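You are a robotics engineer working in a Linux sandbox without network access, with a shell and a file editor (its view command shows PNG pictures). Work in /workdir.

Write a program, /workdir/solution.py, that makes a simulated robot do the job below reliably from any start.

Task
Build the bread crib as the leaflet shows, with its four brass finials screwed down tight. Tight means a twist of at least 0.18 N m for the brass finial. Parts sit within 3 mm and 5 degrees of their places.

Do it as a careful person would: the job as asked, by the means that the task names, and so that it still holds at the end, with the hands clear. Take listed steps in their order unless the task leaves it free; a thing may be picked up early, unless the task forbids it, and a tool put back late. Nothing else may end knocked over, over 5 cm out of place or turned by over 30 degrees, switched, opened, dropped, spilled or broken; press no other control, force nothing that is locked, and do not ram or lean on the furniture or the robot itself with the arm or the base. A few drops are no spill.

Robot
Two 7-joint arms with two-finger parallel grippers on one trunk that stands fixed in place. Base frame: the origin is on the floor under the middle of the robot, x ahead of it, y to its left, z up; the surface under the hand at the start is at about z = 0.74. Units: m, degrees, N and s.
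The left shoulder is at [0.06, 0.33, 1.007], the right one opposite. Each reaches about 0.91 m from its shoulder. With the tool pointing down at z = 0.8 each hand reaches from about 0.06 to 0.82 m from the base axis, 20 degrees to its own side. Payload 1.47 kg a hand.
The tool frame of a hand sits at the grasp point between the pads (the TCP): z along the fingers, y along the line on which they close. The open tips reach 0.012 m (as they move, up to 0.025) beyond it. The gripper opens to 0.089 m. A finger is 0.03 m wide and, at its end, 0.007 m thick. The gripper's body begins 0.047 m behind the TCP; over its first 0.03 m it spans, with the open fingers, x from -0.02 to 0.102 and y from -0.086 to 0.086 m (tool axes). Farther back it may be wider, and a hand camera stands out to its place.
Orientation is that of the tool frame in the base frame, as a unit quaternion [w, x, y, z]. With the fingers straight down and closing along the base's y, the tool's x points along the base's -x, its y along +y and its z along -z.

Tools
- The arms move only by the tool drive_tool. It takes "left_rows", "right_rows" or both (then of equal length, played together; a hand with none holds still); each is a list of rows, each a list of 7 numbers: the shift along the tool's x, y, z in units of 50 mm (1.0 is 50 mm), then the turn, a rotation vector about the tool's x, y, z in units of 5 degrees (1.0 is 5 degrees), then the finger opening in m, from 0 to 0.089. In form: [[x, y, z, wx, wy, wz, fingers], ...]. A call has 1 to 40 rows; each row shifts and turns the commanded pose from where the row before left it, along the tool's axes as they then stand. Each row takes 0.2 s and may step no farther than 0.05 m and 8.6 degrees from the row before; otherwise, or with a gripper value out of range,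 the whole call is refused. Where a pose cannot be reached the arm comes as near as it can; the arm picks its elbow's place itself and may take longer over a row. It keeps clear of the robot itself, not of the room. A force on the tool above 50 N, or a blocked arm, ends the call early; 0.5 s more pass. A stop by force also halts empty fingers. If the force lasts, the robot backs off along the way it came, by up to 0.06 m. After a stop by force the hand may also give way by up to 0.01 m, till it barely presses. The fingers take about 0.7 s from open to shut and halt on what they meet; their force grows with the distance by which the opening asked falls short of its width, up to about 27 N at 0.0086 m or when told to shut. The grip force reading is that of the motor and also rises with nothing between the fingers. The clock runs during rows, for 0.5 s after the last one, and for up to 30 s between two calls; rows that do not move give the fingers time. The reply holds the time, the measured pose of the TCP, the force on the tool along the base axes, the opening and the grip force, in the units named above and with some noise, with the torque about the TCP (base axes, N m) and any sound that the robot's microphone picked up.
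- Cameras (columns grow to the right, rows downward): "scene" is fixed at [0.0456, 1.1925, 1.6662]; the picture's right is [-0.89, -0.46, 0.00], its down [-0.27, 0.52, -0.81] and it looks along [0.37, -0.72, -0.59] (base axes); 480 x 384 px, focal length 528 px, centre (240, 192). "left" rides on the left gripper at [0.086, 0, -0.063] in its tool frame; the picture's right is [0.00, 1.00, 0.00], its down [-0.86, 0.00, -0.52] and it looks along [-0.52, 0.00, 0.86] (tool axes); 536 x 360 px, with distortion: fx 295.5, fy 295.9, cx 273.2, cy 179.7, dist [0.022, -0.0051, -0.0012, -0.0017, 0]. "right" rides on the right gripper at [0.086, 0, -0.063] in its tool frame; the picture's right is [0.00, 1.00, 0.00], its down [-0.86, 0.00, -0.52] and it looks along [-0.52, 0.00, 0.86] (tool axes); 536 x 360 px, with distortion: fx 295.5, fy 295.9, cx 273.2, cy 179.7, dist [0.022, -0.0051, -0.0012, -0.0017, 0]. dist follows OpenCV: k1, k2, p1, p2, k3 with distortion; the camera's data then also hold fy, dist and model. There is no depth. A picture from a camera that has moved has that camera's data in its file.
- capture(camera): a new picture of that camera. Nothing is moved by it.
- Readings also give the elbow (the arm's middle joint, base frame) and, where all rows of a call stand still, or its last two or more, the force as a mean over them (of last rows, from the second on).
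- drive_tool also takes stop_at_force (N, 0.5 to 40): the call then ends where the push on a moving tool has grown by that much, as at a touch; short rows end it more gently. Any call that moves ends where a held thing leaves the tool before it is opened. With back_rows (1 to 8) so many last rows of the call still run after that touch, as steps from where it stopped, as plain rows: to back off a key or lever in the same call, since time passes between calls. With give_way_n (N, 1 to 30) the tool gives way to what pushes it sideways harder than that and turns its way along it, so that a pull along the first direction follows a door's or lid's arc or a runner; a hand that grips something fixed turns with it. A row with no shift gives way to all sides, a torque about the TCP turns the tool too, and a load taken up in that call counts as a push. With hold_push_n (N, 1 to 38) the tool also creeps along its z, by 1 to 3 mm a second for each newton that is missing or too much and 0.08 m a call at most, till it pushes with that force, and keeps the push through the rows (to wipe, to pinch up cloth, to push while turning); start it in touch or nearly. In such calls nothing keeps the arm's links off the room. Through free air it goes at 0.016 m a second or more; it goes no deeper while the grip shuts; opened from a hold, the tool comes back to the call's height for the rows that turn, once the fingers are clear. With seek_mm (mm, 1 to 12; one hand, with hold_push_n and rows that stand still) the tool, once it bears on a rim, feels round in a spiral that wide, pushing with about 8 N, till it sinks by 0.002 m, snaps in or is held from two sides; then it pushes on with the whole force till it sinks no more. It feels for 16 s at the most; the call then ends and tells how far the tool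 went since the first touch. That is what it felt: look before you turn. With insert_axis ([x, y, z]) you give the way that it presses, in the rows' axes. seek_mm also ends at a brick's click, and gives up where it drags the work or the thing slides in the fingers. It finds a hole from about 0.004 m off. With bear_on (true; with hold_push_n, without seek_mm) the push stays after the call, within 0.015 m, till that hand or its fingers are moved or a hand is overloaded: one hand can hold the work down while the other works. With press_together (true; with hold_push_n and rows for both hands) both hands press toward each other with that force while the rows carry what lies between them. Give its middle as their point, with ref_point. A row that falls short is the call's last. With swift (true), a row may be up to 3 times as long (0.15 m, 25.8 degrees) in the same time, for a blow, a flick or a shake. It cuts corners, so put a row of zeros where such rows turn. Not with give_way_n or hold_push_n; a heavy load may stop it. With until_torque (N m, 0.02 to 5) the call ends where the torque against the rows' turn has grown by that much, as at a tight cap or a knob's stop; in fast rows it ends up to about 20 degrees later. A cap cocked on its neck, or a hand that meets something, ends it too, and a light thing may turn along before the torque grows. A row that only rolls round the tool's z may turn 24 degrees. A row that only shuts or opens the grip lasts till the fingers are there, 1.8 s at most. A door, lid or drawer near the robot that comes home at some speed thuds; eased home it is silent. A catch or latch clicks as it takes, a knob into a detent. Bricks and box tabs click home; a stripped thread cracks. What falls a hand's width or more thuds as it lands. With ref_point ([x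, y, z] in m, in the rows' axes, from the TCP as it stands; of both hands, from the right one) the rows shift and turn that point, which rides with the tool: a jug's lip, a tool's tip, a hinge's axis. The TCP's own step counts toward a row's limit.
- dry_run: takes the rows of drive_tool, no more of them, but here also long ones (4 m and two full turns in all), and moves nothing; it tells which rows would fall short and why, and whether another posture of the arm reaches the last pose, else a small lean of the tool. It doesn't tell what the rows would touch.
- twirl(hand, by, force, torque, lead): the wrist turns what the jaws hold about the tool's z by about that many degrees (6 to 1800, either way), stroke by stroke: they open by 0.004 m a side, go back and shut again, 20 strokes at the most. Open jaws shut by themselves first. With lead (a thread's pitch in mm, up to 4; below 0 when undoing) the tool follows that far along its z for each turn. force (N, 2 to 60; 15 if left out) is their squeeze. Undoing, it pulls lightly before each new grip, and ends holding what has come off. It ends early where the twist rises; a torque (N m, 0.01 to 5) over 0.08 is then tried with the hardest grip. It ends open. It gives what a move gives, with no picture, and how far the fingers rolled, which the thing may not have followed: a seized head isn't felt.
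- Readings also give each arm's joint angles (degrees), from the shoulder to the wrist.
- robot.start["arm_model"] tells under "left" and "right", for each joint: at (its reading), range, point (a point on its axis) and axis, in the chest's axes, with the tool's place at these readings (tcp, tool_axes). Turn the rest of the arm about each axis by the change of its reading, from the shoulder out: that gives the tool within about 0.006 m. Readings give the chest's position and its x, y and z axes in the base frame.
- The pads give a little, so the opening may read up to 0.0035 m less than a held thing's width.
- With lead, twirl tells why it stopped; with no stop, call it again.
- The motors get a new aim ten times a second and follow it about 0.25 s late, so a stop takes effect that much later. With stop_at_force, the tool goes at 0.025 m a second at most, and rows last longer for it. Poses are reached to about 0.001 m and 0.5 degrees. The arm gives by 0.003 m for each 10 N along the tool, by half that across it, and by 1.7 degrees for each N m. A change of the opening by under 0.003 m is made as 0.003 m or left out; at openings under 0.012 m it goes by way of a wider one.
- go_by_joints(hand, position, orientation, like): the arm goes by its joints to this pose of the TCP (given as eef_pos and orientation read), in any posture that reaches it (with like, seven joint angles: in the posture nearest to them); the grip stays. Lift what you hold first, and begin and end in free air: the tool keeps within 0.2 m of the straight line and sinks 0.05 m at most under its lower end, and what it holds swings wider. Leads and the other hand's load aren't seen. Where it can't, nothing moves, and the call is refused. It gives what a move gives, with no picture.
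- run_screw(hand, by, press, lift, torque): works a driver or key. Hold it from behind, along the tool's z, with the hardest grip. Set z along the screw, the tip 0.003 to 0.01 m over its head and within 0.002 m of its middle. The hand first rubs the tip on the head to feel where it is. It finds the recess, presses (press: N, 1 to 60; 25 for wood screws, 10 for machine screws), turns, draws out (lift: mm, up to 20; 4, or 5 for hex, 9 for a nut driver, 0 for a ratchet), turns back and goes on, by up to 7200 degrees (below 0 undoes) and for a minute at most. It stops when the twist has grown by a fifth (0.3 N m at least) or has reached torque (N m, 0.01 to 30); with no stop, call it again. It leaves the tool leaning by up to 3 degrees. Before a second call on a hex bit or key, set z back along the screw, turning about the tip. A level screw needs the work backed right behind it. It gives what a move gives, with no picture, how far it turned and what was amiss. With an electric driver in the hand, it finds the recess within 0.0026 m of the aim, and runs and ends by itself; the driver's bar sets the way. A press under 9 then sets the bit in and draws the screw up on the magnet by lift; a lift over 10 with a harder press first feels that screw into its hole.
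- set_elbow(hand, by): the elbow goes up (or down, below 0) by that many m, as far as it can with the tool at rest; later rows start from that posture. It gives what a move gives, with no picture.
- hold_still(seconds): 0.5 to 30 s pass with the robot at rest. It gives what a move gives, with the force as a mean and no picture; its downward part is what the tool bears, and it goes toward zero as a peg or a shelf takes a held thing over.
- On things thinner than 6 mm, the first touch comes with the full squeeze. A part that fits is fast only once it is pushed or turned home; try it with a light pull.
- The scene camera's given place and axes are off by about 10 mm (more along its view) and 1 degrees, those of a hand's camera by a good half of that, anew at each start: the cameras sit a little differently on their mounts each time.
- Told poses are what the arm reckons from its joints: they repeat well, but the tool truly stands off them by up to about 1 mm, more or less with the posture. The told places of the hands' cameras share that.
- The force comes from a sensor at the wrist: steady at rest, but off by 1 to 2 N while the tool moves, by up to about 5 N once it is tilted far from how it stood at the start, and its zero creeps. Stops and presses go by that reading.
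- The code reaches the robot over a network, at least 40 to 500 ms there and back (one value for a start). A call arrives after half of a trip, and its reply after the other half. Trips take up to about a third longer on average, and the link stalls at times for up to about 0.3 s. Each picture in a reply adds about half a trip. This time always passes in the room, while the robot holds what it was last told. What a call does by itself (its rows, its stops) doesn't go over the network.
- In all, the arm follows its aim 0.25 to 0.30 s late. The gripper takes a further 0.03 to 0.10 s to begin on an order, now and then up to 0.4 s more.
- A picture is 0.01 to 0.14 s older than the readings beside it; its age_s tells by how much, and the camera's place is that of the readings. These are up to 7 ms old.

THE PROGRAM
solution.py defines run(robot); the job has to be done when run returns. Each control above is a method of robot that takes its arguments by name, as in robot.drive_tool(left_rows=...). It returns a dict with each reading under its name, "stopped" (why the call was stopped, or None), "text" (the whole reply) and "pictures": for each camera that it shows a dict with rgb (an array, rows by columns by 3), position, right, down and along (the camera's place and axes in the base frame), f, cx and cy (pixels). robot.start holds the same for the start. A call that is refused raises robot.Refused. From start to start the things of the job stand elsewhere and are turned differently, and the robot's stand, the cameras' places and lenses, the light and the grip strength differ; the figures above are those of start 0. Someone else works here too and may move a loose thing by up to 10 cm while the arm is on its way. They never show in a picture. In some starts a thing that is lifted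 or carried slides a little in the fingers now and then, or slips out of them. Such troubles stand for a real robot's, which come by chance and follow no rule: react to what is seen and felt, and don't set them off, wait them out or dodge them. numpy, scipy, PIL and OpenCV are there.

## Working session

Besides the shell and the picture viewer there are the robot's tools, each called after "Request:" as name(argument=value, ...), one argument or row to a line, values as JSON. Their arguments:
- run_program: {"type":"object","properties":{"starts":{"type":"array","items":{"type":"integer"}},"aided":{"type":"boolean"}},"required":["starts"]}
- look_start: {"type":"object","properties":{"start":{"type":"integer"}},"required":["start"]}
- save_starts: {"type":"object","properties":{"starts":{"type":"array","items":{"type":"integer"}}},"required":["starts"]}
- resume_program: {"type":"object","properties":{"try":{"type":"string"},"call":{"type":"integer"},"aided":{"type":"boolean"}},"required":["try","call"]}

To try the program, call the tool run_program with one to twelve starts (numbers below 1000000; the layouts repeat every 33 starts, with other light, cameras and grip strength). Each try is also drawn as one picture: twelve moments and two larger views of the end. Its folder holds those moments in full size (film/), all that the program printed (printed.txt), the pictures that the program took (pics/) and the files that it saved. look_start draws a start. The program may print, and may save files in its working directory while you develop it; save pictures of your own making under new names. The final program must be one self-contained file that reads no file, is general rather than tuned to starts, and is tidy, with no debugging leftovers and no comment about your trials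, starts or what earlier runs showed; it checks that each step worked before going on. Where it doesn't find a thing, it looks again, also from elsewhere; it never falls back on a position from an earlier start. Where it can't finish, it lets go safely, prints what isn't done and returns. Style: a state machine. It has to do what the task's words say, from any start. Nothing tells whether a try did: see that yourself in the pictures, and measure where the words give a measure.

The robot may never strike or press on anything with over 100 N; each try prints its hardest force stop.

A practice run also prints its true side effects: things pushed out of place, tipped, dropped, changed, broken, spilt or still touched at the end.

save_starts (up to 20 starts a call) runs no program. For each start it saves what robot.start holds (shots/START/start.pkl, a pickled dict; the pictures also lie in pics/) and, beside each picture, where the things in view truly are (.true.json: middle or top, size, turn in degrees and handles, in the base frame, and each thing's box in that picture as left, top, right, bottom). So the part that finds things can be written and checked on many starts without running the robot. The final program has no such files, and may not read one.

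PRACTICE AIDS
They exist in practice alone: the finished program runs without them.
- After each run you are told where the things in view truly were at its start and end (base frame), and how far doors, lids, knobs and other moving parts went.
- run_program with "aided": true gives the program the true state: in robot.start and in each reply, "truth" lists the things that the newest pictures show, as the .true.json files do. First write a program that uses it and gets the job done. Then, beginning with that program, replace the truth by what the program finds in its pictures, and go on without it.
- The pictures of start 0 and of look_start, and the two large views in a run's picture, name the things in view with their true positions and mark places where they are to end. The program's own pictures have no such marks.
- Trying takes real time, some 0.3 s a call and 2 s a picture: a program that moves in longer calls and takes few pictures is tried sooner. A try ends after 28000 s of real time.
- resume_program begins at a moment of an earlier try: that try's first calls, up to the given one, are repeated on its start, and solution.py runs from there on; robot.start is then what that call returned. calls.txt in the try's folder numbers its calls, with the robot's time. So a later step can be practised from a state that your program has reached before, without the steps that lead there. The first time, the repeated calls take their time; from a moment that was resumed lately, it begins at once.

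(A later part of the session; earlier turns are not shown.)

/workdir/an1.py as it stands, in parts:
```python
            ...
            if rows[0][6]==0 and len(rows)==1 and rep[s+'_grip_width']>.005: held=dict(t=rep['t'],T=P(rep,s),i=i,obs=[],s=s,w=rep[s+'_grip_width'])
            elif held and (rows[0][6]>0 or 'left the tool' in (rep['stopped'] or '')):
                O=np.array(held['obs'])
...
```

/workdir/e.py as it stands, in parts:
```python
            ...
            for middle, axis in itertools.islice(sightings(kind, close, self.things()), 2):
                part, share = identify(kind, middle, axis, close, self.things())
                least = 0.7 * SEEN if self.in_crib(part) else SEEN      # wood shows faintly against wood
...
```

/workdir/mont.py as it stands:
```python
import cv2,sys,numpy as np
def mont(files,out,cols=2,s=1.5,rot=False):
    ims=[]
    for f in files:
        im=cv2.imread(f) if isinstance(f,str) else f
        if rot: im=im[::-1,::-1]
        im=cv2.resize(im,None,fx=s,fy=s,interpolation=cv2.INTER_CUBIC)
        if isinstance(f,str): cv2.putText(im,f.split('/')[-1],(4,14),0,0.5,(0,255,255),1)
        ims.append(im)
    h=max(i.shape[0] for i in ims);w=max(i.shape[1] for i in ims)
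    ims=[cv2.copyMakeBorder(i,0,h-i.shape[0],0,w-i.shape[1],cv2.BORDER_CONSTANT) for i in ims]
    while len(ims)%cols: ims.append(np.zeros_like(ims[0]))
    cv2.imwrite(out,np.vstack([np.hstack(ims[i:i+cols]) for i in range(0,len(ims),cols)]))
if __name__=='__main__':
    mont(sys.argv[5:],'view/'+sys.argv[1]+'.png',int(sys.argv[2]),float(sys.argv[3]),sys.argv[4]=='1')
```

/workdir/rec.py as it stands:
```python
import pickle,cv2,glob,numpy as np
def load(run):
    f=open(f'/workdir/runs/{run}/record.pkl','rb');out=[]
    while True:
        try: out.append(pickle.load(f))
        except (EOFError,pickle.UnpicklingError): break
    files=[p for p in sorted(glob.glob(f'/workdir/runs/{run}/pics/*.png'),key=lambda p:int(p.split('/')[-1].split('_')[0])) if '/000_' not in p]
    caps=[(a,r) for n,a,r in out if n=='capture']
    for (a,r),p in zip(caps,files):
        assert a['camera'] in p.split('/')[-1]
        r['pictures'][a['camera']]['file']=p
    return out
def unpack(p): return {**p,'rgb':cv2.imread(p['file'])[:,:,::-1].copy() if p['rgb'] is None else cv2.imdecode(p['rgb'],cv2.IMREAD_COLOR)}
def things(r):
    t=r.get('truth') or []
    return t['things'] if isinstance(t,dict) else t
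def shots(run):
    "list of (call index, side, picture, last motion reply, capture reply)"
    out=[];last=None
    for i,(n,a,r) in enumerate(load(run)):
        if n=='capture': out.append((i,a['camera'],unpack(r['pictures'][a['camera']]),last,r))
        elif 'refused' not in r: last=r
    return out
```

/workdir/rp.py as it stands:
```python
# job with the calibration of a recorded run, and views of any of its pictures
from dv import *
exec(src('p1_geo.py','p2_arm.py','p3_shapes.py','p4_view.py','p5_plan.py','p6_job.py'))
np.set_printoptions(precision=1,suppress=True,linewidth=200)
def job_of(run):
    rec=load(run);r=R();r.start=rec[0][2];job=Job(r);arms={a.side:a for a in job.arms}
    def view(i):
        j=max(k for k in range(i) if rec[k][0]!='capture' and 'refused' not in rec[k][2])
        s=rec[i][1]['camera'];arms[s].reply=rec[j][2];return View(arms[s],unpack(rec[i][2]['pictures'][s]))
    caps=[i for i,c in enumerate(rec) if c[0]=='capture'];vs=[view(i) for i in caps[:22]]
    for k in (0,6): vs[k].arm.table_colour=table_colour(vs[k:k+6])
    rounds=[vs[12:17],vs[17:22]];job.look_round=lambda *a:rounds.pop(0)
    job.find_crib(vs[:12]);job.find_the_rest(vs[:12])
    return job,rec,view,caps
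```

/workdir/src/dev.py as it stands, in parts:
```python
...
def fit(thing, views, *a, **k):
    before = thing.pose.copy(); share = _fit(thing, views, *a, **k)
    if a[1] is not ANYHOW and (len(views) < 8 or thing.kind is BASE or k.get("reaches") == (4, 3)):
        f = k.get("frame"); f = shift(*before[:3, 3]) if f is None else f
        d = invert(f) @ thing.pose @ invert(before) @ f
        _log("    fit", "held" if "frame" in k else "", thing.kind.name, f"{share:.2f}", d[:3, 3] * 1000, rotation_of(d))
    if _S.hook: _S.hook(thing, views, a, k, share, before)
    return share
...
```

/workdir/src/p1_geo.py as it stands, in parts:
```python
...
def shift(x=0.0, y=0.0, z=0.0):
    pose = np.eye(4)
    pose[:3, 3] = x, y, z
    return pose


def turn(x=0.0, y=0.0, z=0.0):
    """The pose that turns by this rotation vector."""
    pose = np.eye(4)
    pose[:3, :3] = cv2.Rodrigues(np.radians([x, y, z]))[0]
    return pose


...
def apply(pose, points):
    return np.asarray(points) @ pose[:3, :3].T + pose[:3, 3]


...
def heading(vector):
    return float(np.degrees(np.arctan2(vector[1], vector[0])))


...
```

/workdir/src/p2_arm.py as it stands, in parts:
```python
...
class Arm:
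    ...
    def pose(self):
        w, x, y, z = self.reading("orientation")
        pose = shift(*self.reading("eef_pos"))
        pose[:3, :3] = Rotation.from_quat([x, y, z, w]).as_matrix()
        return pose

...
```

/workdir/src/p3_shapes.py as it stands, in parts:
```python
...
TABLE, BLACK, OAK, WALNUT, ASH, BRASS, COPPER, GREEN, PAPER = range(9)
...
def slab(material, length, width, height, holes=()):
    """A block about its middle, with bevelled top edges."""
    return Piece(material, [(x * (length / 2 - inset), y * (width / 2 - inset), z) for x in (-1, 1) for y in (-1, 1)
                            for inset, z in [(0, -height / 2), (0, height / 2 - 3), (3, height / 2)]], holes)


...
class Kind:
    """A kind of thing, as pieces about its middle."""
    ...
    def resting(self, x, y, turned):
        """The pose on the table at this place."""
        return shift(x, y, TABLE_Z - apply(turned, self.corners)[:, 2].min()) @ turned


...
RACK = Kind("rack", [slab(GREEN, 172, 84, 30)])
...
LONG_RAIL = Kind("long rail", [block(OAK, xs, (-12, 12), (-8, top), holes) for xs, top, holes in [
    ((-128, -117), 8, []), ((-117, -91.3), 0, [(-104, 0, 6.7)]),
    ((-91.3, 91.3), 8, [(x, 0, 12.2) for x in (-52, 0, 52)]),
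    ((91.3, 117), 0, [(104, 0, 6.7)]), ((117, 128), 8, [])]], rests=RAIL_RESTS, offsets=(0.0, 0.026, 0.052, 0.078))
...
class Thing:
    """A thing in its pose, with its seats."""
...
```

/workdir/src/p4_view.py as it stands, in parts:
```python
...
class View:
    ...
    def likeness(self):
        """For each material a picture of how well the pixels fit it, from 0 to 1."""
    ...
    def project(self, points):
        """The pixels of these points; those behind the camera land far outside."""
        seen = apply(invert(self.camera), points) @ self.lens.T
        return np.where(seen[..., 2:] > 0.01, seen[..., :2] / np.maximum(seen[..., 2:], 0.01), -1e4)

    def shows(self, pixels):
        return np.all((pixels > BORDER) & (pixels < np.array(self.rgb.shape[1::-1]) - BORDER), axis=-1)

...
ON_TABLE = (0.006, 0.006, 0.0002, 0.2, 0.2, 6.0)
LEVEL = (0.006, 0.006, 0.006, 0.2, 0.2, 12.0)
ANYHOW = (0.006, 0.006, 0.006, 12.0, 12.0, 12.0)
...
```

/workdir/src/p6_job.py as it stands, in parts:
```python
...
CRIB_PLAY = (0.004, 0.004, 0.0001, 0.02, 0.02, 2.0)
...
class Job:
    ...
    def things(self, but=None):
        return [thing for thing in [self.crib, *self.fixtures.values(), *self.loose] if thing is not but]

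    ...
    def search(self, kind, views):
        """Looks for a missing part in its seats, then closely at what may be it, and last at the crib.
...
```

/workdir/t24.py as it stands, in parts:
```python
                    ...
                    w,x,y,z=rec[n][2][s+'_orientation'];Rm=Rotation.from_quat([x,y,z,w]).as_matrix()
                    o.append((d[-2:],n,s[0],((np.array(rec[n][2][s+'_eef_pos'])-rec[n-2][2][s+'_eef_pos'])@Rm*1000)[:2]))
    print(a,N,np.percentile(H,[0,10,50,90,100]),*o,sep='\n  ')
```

View /workdir/view/a.png

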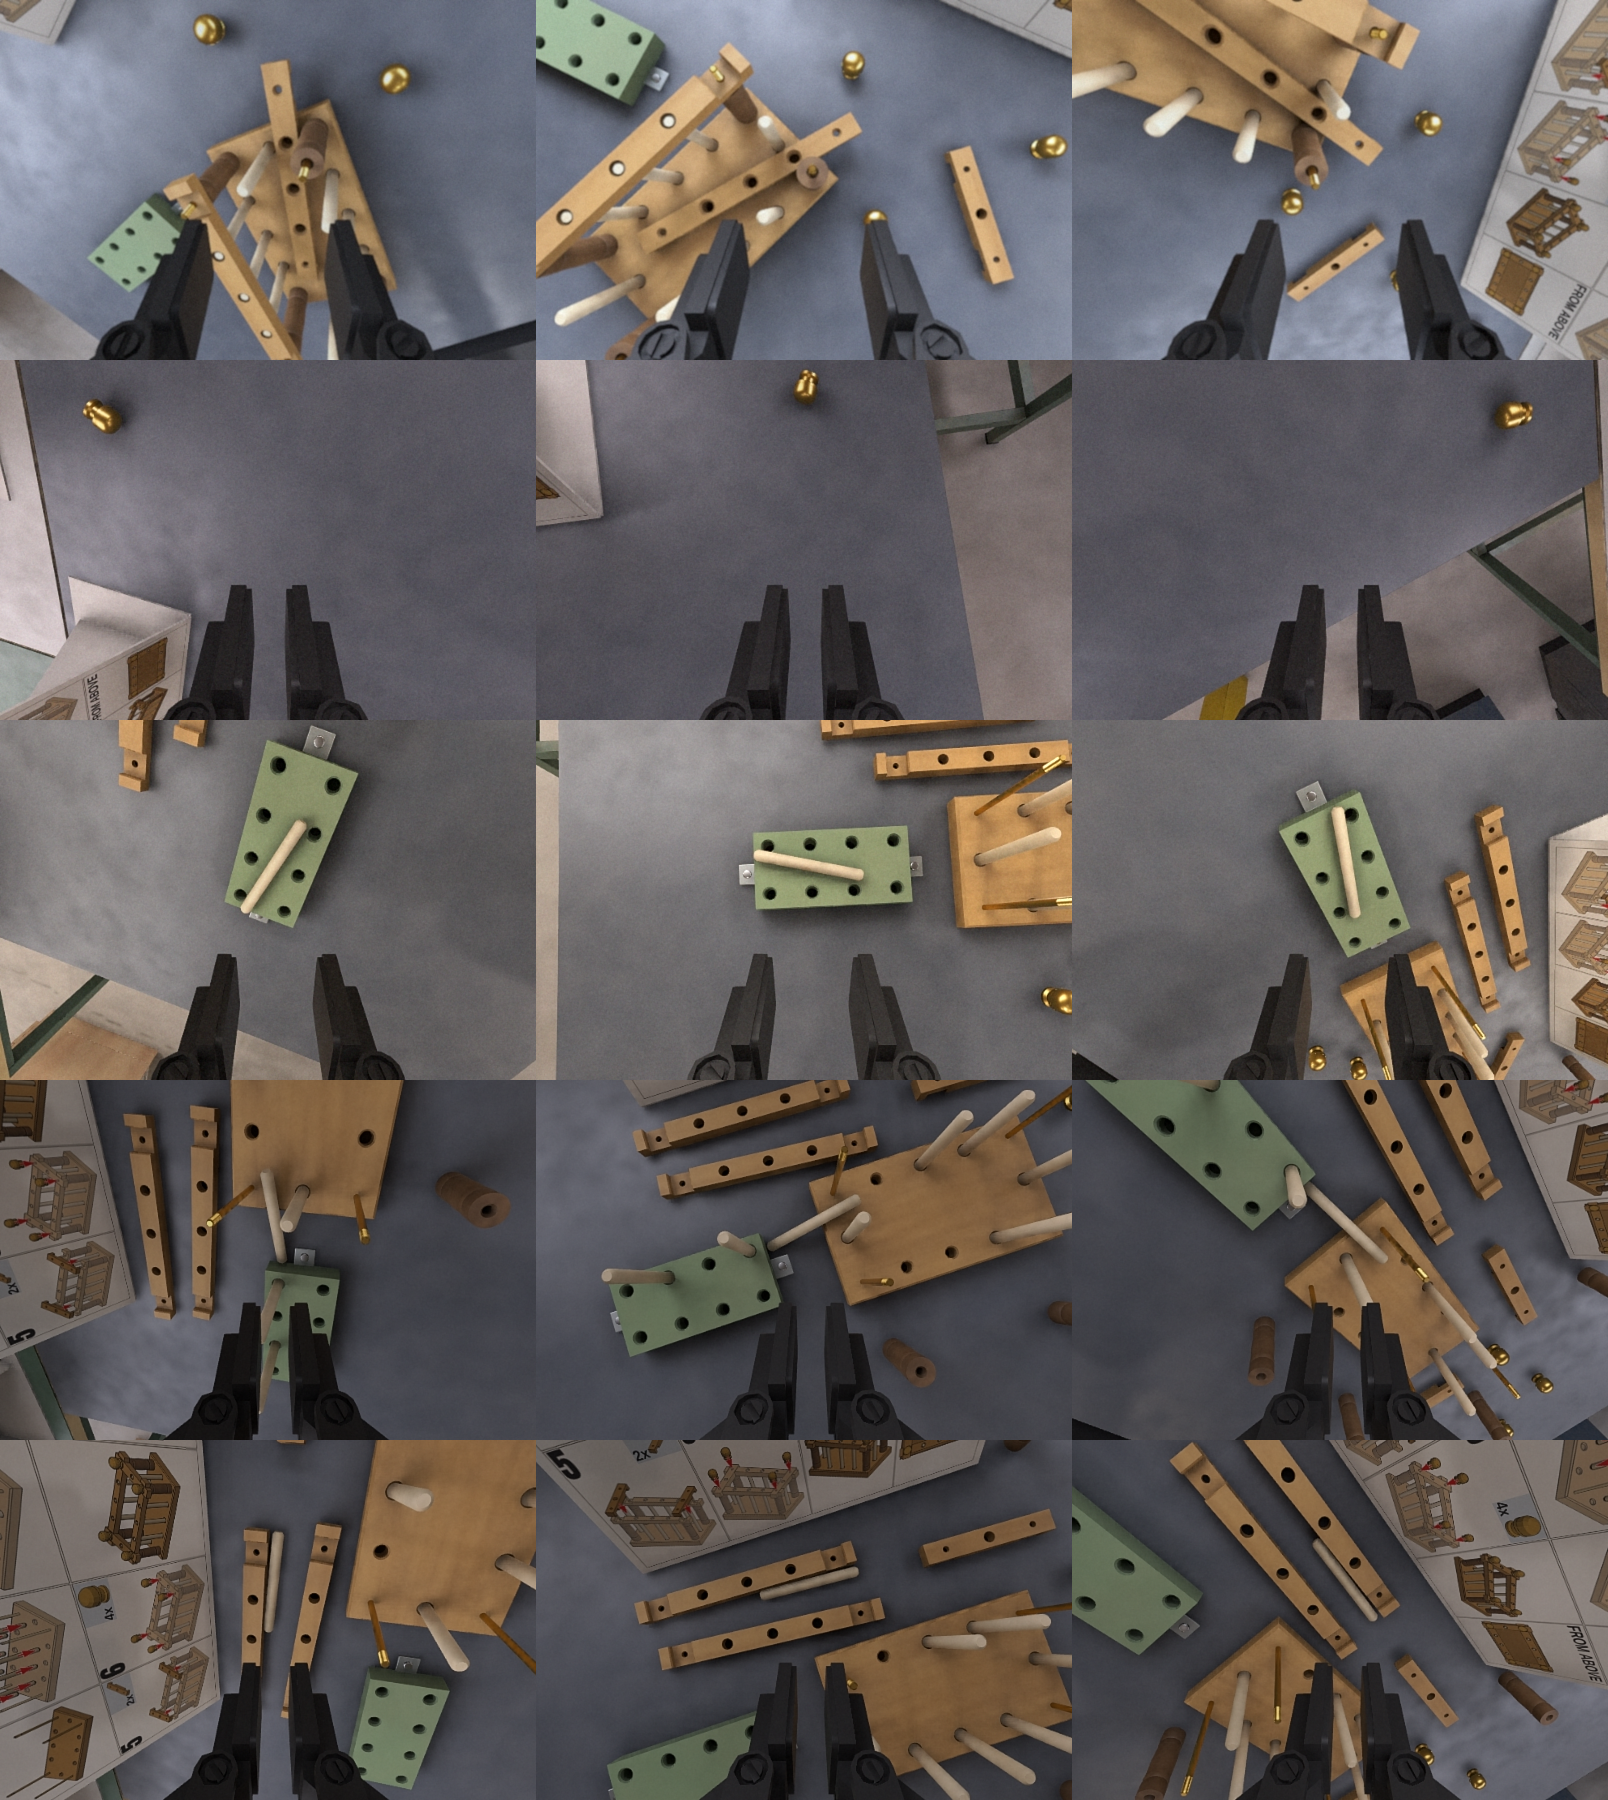

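```bash
cd /workdir && python - <<'E'
from rp import *
import glob,re
for run,n in (('032_start84',286),('032_start84',324),('032_start92',211)):
    job,rec,view,caps=job_of(run);k=caps.index(n);vs=[view(i) for i in caps[k-4:k+1]]+[view(i) for i in caps[:12]]
    r0=job.fixtures[RACK]
    for h in (24,26,28,30):
        K=Kind('rack',[slab(GREEN,172,84,h,[(x,y,13) for x in (-69,-23,23,69) for y in (-26,26)])]);t=Thing(K,K.resting(*r0.pose[:2,3],turn(z=heading(r0.pose[:3,0]))))
        s=fit(t,vs,job.things(but=r0),ON_TABLE);s2=fit(t,vs[:5],job.things(but=r0),LEVEL);print(run,h,round(s,2),round(s2,2),'top',round(t.pose[2,3]*1000+h/2,1))
E
python - <<'E'
from dv import *
import glob,re,numpy as np
for d in sorted(glob.glob('runs/0[23]*/log.txt')):
    L=open(d).read().split('\n');rec=None
    for i,l in enumerate(L):
        if 'left the tool' in l and '!!' in l:
            rec=rec or load(d[5:-8]);n=int(l[1:].split()[0]);s=re.search(r'\((\w+) hand',l)[1]
            idl=[x for x in L[i:i+60] if 'identify' in x][:1]
            k=[m[1] for x in L[:i] if (m:=re.search(r'fit held (\D*) ',x))][-1]
            print(d[5:-8],k,re.search(r'row \d+',l)[0],len(rec[n][1][s+'_rows']),(np.array(rec[n-2][2][s+'_eef_pos'])*1000).round(),(np.array(rec[n][2][s+'_eef_pos'])*1000).round(),idl and re.sub(r'.*-> ','',idl[0]))
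E
```

```text
032_start84 24 0.63 0.49 top 769.2
032_start84 26 0.7 0.48 top 769.2
032_start84 28 0.64 0.49 top 769.2
032_start84 30 0.52 0.48 top 769.3
032_start84 24 0.61 0.54 top 769.0
032_start84 26 0.69 0.48 top 769.0
032_start84 28 0.66 0.48 top 769.0
032_start84 30 0.52 0.48 top 769.1
032_start92 24 0.67 0.65 top 767.6
032_start92 26 0.7 0.52 top 768.9
032_start92 28 0.66 0.5 top 769.3
032_start92 30 0.52 0.5 top 769.8
020_start0 post row 4 26 [ 588. -207.  826.] [ 587. -207.  955.] []
020_start11 spindle row 23 26 [665. 302. 859.] [ 623.   37. 1024.] []
020_start11 short rail row 7 23 [ 775. -233.  770.] [ 766. -235.  939.] []
020_start14 short rail row 6 28 [820.  55. 778.] [819.  56. 950.] []
020_start17 spindle row 15 25 [ 496. -297.  827.] [556. -72. 998.] []
020_start17 finial row 6 35 [ 716. -349.  770.] [ 715. -349.  938.] []
020_start20 post row 4 28 [ 523. -356.  825.] [ 523. -356.  944.] []
021_start12 finial row 6 34 [ 717. -308.  769.] [ 717. -307.  937.] [ 718.8 -457.   758.1] lean 0 yaw -168
021_start16 post row 4 28 [ 643. -362.  825.] [ 643. -361.  952.] [ 702.8 -327.3  753.3] lean 90 yaw -150
021_start16 post row 8 27 [ 602. -478.  826.] [ 620. -435.  996.] [ 541.6 -476.6  753.3] lean 90 yaw 179
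021_start17 post row 4 26 [ 786. -282.  825.] [ 785. -282.  944.] [ 742.  -269.8  753.6] lean 90 yaw 165
021_start17 long rail row 10 22 [820. 140. 773.] [707. 169. 945.] [668.2 148.1 747.5] lean 180 yaw 55
027_start10 spindle row 11 21 [666. 360. 860.] [ 645.  297. 1024.] [525.4 113.3 769.9] lean 90 yaw -117
027_start4 spindle row 17 17 [564. 257. 859.] [ 500.   -6. 1024.] [499.9  -5.3 804.5] lean 0 yaw 33
027_start4 post row 7 9 [548. -96. 826.] [550. -95. 996.] [ 482.2 -197.1  752.7] lean 90 yaw 144
027_start4 post row 18 20 [ 542. -322.  825.] [602.  -5. 995.] [ 575.5 -370.4  752.7] lean 90 yaw 163
027_start4 long rail row 4 18 [462. 254. 767.] [460. 252. 879.] [461.9 257.7 748.1] lean 0 yaw 63
027_start4 long rail row 4 20 [691. 292. 767.] [691. 292. 886.] [693.2 292.8 748.1] lean 0 yaw 88
027_start4 finial row 8 24 [409. 208. 772.] [430. 179. 946.] [ 190.6 -777.3  844.9] lean 90 yaw -98
027_start7 spindle row 16 22 [564. 357. 860.] [ 597.  130. 1024.] [578.4 105.1 770.2] lean 90 yaw 89
027_start7 spindle row 5 27 [579. 128. 793.] [579. 128. 926.] [579.9 107.1 770.2] lean 90 yaw 89
027_start7 spindle row 7 33 [579.  91. 795.] [579.  84. 942.] [573.1  89.7 770.2] lean 90 yaw 85
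027_start7 finial row 5 34 [ 626. -368.  770.] [ 626. -369.  916.] [ 590.6 -261.9  751.6] lean 179 yaw -108
027_start7 finial row 5 31 [ 580. -120.  771.] [ 579. -120.  909.] [574.1 -44.7 752.4] lean 90 yaw -88
029_start51 spindle row 11 19 [663. 213. 860.] [ 645.   82. 1024.] [662.5 127.7 770. ] lean 90 yaw -98
029_start77 finial row 5 33 [605. 188. 771.] [604. 188. 919.] [689.3 156.5 755.6] lean 12 yaw 172
030_start56 finial row 5 34 [ 596. -140.  769.] [ 586. -132.  906.] [ 574.6 -224.7  752.4] lean 90 yaw 77
030_start59 finial row 7 21 [ 665. -213.  771.] [ 665. -209.  941.] [ 521.7 -512.7  752.4] lean 90 yaw -15
030_start63 post row 9 35 [751. -32. 825.] [685. -60. 995.] [733.7  58.8 752.7] lean 90 yaw 47
030_start63 finial row 6 30 [524. -65. 770.] [524. -66. 939.] [ 513.2 -318.1  752.4] lean 90 yaw -149
030_start63 short rail row 19 19 [796.  12. 880.] [ 496. -196.  943.] [ 513.5 -170.6  826.5] lean 75 yaw -136
030_start63 long rail row 4 15 [ 405. -222.  876.] [ 419. -225.  939.] []
030_start64 finial row 4 32 [ 480. -139.  771.] [ 480. -139.  892.] [ 480.4 -140.5  754. ] lean 0 yaw 68
031_start75 long rail row 4 21 [747.  98. 768.] [723. 106. 880.] [733.4 132.4 748.1] lean 0 yaw 88
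031_start75 short rail row 7 7 [641.  37. 877.] [642.  37. 906.] [647.2  22.1 815.4] lean 95 yaw -150
032_start83 post row 5 17 [ 498. -300.  826.] [ 497. -299.  963.] [ 459.6 -353.9  752.7] lean 90 yaw 56
032_start83 long rail row 4 22 [820. 142. 772.] [819. 142. 892.] [834.  140.1 747.7] lean 0 yaw 91
032_start83 long rail row 4 40 [828. 142. 775.] [826. 142. 870.] [840.  140.5 747.7] lean 0 yaw 94
```

```bash
cd /workdir && grep -n "identify\|!!" runs/032_start78/log.txt | head -12 | cut -c1-130; python - <<'E'
from rp import *
job,rec,view,caps=job_of('032_start78');k=caps.index(314);vs=[view(i) for i in caps[k-4:k+1]]
ims=[]
for v in vs[:3]:
    L=v.likeness.astype(np.float32)
    ims.append(np.vstack([np.clip(v.rgb[:,:,::-1],0,255),255*np.dstack([L[BLACK],L[WALNUT],L[COPPER]]),255*np.dstack([L[OAK]]*3)]).astype(np.uint8))
cv2.imwrite('view/a.png',np.hstack(ims))
for s in job.seats[:12]: s.filled=True
job.seats[12].filled=True;a=fit(job.crib,vs,[],CRIB_PLAY);job.seats[12].filled=False;job.seats[13].filled=True;b=fit(job.crib,vs,[],CRIB_PLAY);print(a,b)
t=Thing(LONG_RAIL,shift(.532,-.029,.772)@turn(z=-34)@turn(x=180))
print(fit(t,vs,job.things(),ANYHOW),t.pose[:3,3]*1000)
for v in vs:
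    px=v.project(apply(t.pose,[(x,0,-.008) for x in (-.052,0,.052)])).round().astype(int)
    px=px[v.shows(px)];r,g,b=np.log(v.rgb[px[:,1],px[:,0]]/v.arm.table_colour+.03).T;print(np.c_[r-b,g-r+.38*(r-b),g].round(2).tolist())
E
```

```text
215:[240 642] !! carry Setback('let fall')
225:[278 719]     identify long rail -0.15 [575. -66. 851.] -> [571.3 -66.5 852.2] lean 87 yaw 156
226:[278 719]     identify long rail -1.96 [602. -75. 788.] -> [601.1 -77.2 788.1] lean 65 yaw 155
227:[288 748]     identify long rail -0.40 [611. -84. 800.] -> [605.3 -80.  787.8] lean 59 yaw 150
228:[288 748]     identify long rail 0.12 [578. -69. 851.] -> [577.8 -71.7 854.7] lean 83 yaw 157
229:[301 780]     identify long rail -1.19 [593. -75. 809.] -> [589.9 -76.  823.6] lean 66 yaw 164
230:[301 780]     identify long rail -2.55 [629. -96. 764.] -> [640.3 -98.  761.6] lean 138 yaw 155
231:[314 814]     identify long rail -0.08 [569. -63. 821.] -> [563.8 -66.  820.5] lean 141 yaw 159
232:[314 814]     identify long rail -1.89 [608. -75. 776.] -> [604.7 -73.  770.8] lean 66 yaw 157
234:[314 814] !! choose Setback('no long rail is in sight')
244:[355 912]     identify long rail -0.94 [587. -72. 830.] -> [585.6 -72.2 832.6] lean 114 yaw 161
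245:[355 912]     identify long rail -1.94 [623. -93. 785.] -> [621.9 -90.  781.1] lean 43 yaw 155
0.5073280998179608 0.7429169225425749
0.853722569507163 [532.1 -29.8 770.5]
[[1.190000057220459, -0.05000000074505806, -1.7699999809265137], [1.2200000286102295, -0.03999999910593033, -2.0], [1.1100000143051147, -0.029999999329447746, -1.4299999475479126]]
[[1.409999966621399, -0.03999999910593033, -2.059999942779541], [1.5800000429153442, -0.30000001192092896, -2.700000047683716], [1.8200000524520874, -0.0, -2.1500000953674316]]
[[1.590000033378601, -0.12999999523162842, -2.509999990463257], [1.4700000286102295, 0.019999999552965164, -1.9600000381469727], [1.2100000381469727, 0.019999999552965164, -1.309999942779541]]
[[1.409999966621399, -0.029999999329447746, -1.9500000476837158], [1.1200000047683716, -0.019999999552965164, -1.409999966621399], [1.149999976158142, 0.0, -1.3300000429153442]]
[[1.4800000190734863, -0.09000000357627869, -2.1700000762939453], [1.0700000524520874, -0.03999999910593033, -1.3700000047683716], [1.1799999475479126, 0.03999999910593033, -1.2400000095367432]]
```

View /workdir/view/a.png

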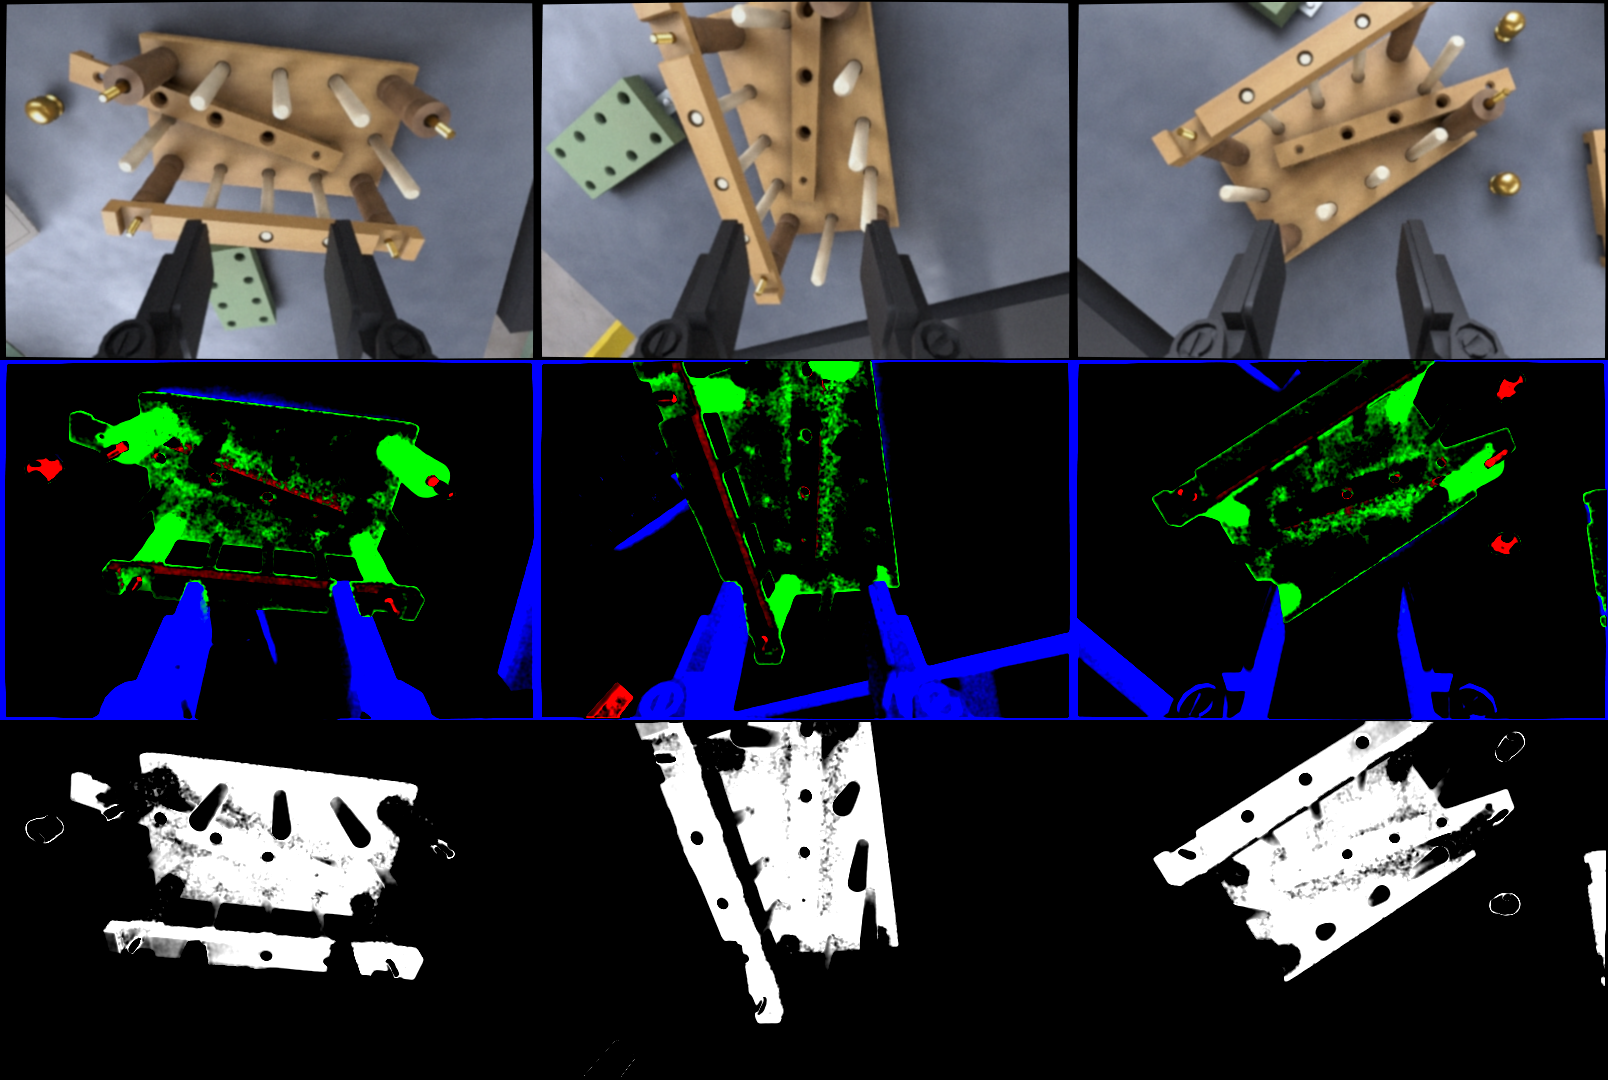

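```bash
cd /workdir && wc -l src/*.py && cat build.py && cat src/p1_geo.py src/p3_shapes.py
```

```text
   86 src/dev.py
   82 src/p1_geo.py
  217 src/p2_arm.py
  209 src/p3_shapes.py
  310 src/p4_view.py
  224 src/p5_plan.py
  589 src/p6_job.py
 1717 total
import sys,re
parts=[open(f'/workdir/src/{n}').read().strip('\n') for n in ('p1_geo.py','p2_arm.py','p3_shapes.py','p4_view.py','p5_plan.py','p6_job.py')]
s='\n\n\n'.join(parts)+'\n'
if 'final' not in sys.argv:
    job=parts[-1]
    states=sorted(set(re.findall(r'(?:return|state =|else) \(?self\.(\w+)\b(?![\.\(\[])',job))&set(re.findall(r'def (\w+)\(self\):',job)))
    s+=f'\n\n_STATES={states}\n_NOSCREW={"noscrew" in sys.argv}\n'+open('/workdir/src/dev.py').read()
    for a in sys.argv[1:]:
        if a.endswith('.py'): s+='\n'+open(a).read()
    print(states)
open('/workdir/solution.py','w').write(s);compile(s,'s','exec')
"""Builds the bread crib: spindles, posts, long rails, short rails, finials.

Lengths are in metres and angles in degrees. A pose is a 4 x 4 matrix in the base frame.
"""
import itertools
from collections import Counter
from dataclasses import dataclass, field
from functools import cached_property

import cv2
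import numpy as np
from scipy.ndimage import gaussian_filter, map_coordinates
from scipy.spatial import ConvexHull, KDTree
from scipy.spatial.transform import Rotation

TABLE_Z = 0.74
UP = np.array([0.0, 0.0, 1.0])


# ---------------------------------------------------------------- poses

def shift(x=0.0, y=0.0, z=0.0):
    pose = np.eye(4)
    pose[:3, 3] = x, y, z
    return pose


def turn(x=0.0, y=0.0, z=0.0):
    """The pose that turns by this rotation vector."""
    pose = np.eye(4)
    pose[:3, :3] = cv2.Rodrigues(np.radians([x, y, z]))[0]
    return pose


def nudge(change):
    """The pose of six small changes: three shifts and three turns."""
    return shift(*change[:3]) @ turn(*change[3:])


def invert(pose):
    inverse = np.eye(4)
    inverse[:3, :3] = pose[:3, :3].T
    inverse[:3, 3] = -pose[:3, 3] @ pose[:3, :3]
    return inverse


def apply(pose, points):
    return np.asarray(points) @ pose[:3, :3].T + pose[:3, 3]


def rotation_of(pose):
    return Rotation.from_matrix(pose[:3, :3]).as_rotvec(degrees=True)


def heading(vector):
    return float(np.degrees(np.arctan2(vector[1], vector[0])))


def wrap(angle, period=360.0):
    return (angle + period / 2) % period - period / 2


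def norm(vectors):
    return np.linalg.norm(vectors, axis=-1)


def lean_of(pose):
    """The angle between a part's own z and the vertical."""
    return float(np.degrees(np.arccos(np.clip(pose[2, 2], -1, 1))))


def angle_between(one, two):
    """The angle of the turn from one pose to the other."""
    return float(np.degrees(np.arccos(np.clip((np.sum(one[:3, :3] * two[:3, :3]) - 1) / 2, -1, 1))))


def pointing(axis):
    """The turn that lays x along this axis and keeps y level."""
    return turn(z=heading(axis)) @ turn(y=-np.degrees(np.arctan2(axis[2], norm(axis[:2]))))


FINGERS_DOWN = turn(x=180)
# ---------------------------------------------------------------- shapes

TABLE, BLACK, OAK, WALNUT, ASH, BRASS, COPPER, GREEN, PAPER = range(9)
RING = np.array([(np.cos(angle), np.sin(angle), 0) for angle in np.radians(np.arange(7.5, 360, 15))])


class Piece:
    """A convex body of one material, with points strewn along its edges and round its holes.

    It is given in mm. A hole is (x, y, diameter) and shows as a dark disc in the top and the bottom face.
    """

    def __init__(self, material, corners, holes=()):
        self.material, self.corners = material, np.array(corners) / 1000
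        low, high = self.corners.min(axis=0), self.corners.max(axis=0)
        self.box = np.array(list(itertools.product(*zip(low, high))))
        hull = ConvexHull(self.corners)
        self.planes, self.triangles = np.unique(hull.equations.round(6), axis=0), self.corners[hull.simplices]
        samples = []
        for face, others in enumerate(hull.neighbors):
            for k, other in enumerate(others):
                one, two = hull.equations[[face, other], :3]
                if face < other and one @ two < 0.9999:
                    start, end = np.delete(self.triangles[face], k, axis=0)
                    count = int(np.ceil(norm(end - start) / 0.004))
                    samples += [(start + (end - start) * (n + 0.5) / count, end - start, one, two)
                                for n in range(count)]
        edge_count = len(samples)
        for (x, y, diameter), (z, face) in itertools.product(holes, [(high[2], UP), (low[2], -UP)]):
            samples += [((x / 1000, y / 1000, z) + diameter / 2000 * out, np.cross(UP, out), face, -out)
                        for out in RING[::2]]
        self.points, self.tangents, self.one, self.two = np.array(samples).transpose(1, 0, 2)
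        self.rims = np.arange(len(samples)) >= edge_count

    @cached_property
    def skin(self):
        """Points all over the surface."""
        points = []
        for triangle in self.triangles:
            count = int(norm(triangle - np.roll(triangle, 1, axis=0)).max() / 0.005) + 1
            shares = [(i, j, count - i - j) for i in range(count + 1) for j in range(count + 1 - i)]
            points.append(np.array(shares) @ triangle / count)
        points = np.vstack(points)
        return points[np.unique(np.round(points / 0.004), axis=0, return_index=True)[1]]

    def contour(self, eye):
        """The points on the outline as seen from the eye, the outward normals there, and which are on holes."""
        rays = (self.points - eye) / norm(self.points - eye)[:, None]
        one, two = np.sum(self.one * rays, axis=1), np.sum(self.two * rays, axis=1)
        on = np.where(self.rims, one < -0.4, one * two < 0)
        normals = np.cross(rays[on], self.tangents[on])
        outward = np.where(self.rims[:, None], self.two, self.one + self.two)[on]
        return self.points[on], normals * np.sign(np.sum(normals * outward, axis=1))[:, None], self.rims[on]

    def entry(self, eye, rays):
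        """How far each ray runs till it enters the body."""
        closing = rays @ self.planes[:, :3].T
        runs = -(self.planes[:, :3] @ eye + self.planes[:, 3]) / np.where(closing == 0, 1e-12, closing)
        enter, leave = np.where(closing < 0, runs, 0).max(axis=1), np.where(closing >= 0, runs, np.inf).min(axis=1)
        return np.where(enter < leave, enter, np.inf)


def block(material, xs, ys, zs, holes=()):
    return Piece(material, list(itertools.product(xs, ys, zs)), holes)


def slab(material, length, width, height, holes=()):
    """A block about its middle, with bevelled top edges."""
    return Piece(material, [(x * (length / 2 - inset), y * (width / 2 - inset), z) for x in (-1, 1) for y in (-1, 1)
                            for inset, z in [(0, -height / 2), (0, height / 2 - 3), (3, height / 2)]], holes)


def drum(material, rings, x=0.0, y=0.0, holes=()):
    """A turned body from (height, diameter) pairs."""
    return Piece(material, np.vstack([(x, y, z) + diameter / 2 * RING for z, diameter in rings]), holes)


@dataclass(eq=False)
class Kind:
    """A kind of thing, as pieces about its middle."""
    name: str
    pieces: list
    bulk: int = None                # how many of the pieces make up its footprint, if not all
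    rests: tuple = (np.eye(4),)     # the turns in which it can stand or lie, in the order of their use
    yaw_range: float = 90.0         # how far it may be turned about the vertical, up to its symmetry
    round: bool = False             # a turned part, about its z
    two_ended: bool = False         # either end may be up
    grip: float = 0.0               # how far above its middle the pads hold it when it stands
    offsets: tuple = (0.0,)         # how far from its middle, either way, they may hold it when it lies

    @property
    def material(self):
        return self.pieces[0].material

    @cached_property
    def corners(self):
        return np.vstack([piece.corners for piece in self.pieces[:self.bulk]])

    @cached_property
    def size(self):
        return np.ptp(self.corners, axis=0)

    @property
    def width(self):
        return self.size[1]

    @property
    def long_axis(self):
        return 2 if self.round else 0

    def resting(self, x, y, turned):
        """The pose on the table at this place."""
        return shift(x, y, TABLE_Z - apply(turned, self.corners)[:, 2].min()) @ turned


SPINDLE_SPOTS = [(-52, -52), (0, -52), (52, -52), (104, 0), (52, 52), (0, 52), (-52, 52), (-104, 0)]
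ROD_SPOTS = [(-104, -52), (104, -52), (104, 52), (-104, 52)]

BASE = Kind("base", [slab(OAK, 250, 146, 24, [(*spot, 12.4) for spot in SPINDLE_SPOTS])]
            + [drum(COPPER, [(12, 5.6), (111, 5.6)], *spot) for spot in ROD_SPOTS]
            + [drum(BRASS, [(111, 6), (122.5, 6)], *spot) for spot in ROD_SPOTS], bulk=1)
ROD = Kind("rod", [drum(COPPER, [(-55, 6), (55, 6)])], round=True, grip=0.012)
RACK = Kind("rack", [slab(GREEN, 172, 84, 30)])
LEAFLET = Kind("leaflet", [Piece(PAPER, [(x + back, y, z) for x, z in [(-76, -133), (70, 133)]
                                         for y in (-210, 210) for back in (0, 6)]),
                           block(PAPER, (-74, 114), (-210, 210), (-133, -129))], bulk=1, yaw_range=40)
ROUND_RESTS = (np.eye(4), turn(y=90))
RAIL_RESTS = (np.eye(4), turn(y=90), turn(x=90), turn(x=180))
SPINDLE = Kind("spindle", [drum(ASH, [(-59, 8.5), (-56, 12), (56, 12), (59, 8.5)])],
               rests=ROUND_RESTS, round=True, two_ended=True, grip=0.043, offsets=(0.0, 0.022, 0.043))
POST = Kind("post", [drum(WALNUT, [(-42, 25.5), (42, 25.5)], holes=[(0, 0, 8.5)])],
            rests=ROUND_RESTS, round=True, two_ended=True, grip=0.031, offsets=(0.0, 0.026))
FINIAL = Kind("finial", [drum(BRASS, [(-14, 21.3), (-11.5, 21.3), (-8, 15)]),
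                         drum(BRASS, [(-8, 15), (-3, 25.8), (7.2, 25.8), (12.4, 20), (15, 8)])],
              rests=(*ROUND_RESTS, turn(x=180)), round=True, grip=0.003, offsets=(0.0, 0.008))
LONG_RAIL = Kind("long rail", [block(OAK, xs, (-12, 12), (-8, top), holes) for xs, top, holes in [
    ((-128, -117), 8, []), ((-117, -91.3), 0, [(-104, 0, 6.7)]),
    ((-91.3, 91.3), 8, [(x, 0, 12.2) for x in (-52, 0, 52)]),
    ((91.3, 117), 0, [(104, 0, 6.7)]), ((117, 128), 8, [])]], rests=RAIL_RESTS, offsets=(0.0, 0.026, 0.052, 0.078))
SHORT_RAIL = Kind("short rail", [block(OAK, xs, (-12, 12), (bottom, 8), holes) for xs, bottom, holes in [
    ((-76, -65), -8, []), ((-65, -39.3), 0, [(-52, 0, 6.7)]), ((-39.3, 39.3), -8, [(0, 0, 12.2)]),
    ((39.3, 65), 0, [(52, 0, 6.7)]), ((65, 76), -8, [])]], rests=RAIL_RESTS, offsets=(0.0, 0.026, 0.052))
RAILS = (LONG_RAIL, SHORT_RAIL)
FINGER = Kind("finger", [Piece(BLACK, [(side * x, y, z) for side in (-1, 1) for x, y, z in [
    (12, 0, 1), (12, 7, 1), (16.5, 0, -11), (16.5, 8, -11), (17, 0, -70), (17, 18, -70)]])])


@dataclass(eq=False)
class Seat:
    """A place for a part in its host's frame. The part first meets the host when it is the entry above it."""
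    kind: Kind
    pose: np.ndarray
    entry: float = 0.0
    filled: bool = False
    fast: bool = False              # a rail is pressed home, a finial is screwed tight
    cost: float = 0.0               # of bringing the part on from here, if it is only put by

    @property
    def done(self):
        return self.filled and (self.fast or self.kind in (SPINDLE, POST))


def crib_seats():
    """The seats in the leaflet's order."""
    return ([Seat(SPINDLE, shift(x / 1000, y / 1000, 0.052), 0.019) for x, y in SPINDLE_SPOTS]
            + [Seat(POST, shift(x / 1000, y / 1000, 0.054), 0.111) for x, y in ROD_SPOTS]
            + [Seat(LONG_RAIL, shift(0, y, 0.104), 0.027) for y in (-0.052, 0.052)]
            + [Seat(SHORT_RAIL, shift(x, 0, 0.104) @ turn(z=90), 0.019) for x in (-0.104, 0.104)]
            + [Seat(FINIAL, shift(x / 1000, y / 1000, 0.126), 0.011) for x, y in ROD_SPOTS])


def rack_seats():
    return [Seat(SPINDLE, shift(x, y, 0.049), 0.025) for x in (-0.069, -0.023, 0.023, 0.069) for y in (-0.026, 0.026)]


@dataclass(eq=False)
class Thing:
    """A thing in its pose, with its seats."""
    kind: Kind
    pose: np.ndarray
    seats: list = field(default_factory=list)

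    def bodies(self):
        members = [(self.kind, self.pose)] + [(seat.kind, self.pose @ seat.pose) for seat in self.seats if seat.filled]
        return [(piece, pose) for kind, pose in members for piece in kind.pieces]

    def corners(self):
        return apply(self.pose, self.kind.corners)

    def skin(self):
        return np.vstack([apply(pose, piece.skin) for piece, pose in self.bodies()])

    @property
    def width(self):
        """Its size along the y of the frame that its pose is given in."""
        return self.kind.size[np.abs(self.pose[1, :3]).argmax()]

    def overlaps(self, other):
        return any(np.all(np.abs(apply(invert(one.pose), two.pose[:3, 3])) < one.kind.size / 2)
                   for one, two in [(self, other), (other, self)])


def tip_reach(opening):
    """How far the fingertips stand beyond the TCP."""
    return np.sqrt(0.055 ** 2 - (opening / 2 - 0.009) ** 2) - 0.0299


def fingers(tool, opening):
    return [Thing(FINGER, tool @ turn(z=angle) @ shift(0, opening / 2, tip_reach(opening))) for angle in (0, 180)]
```

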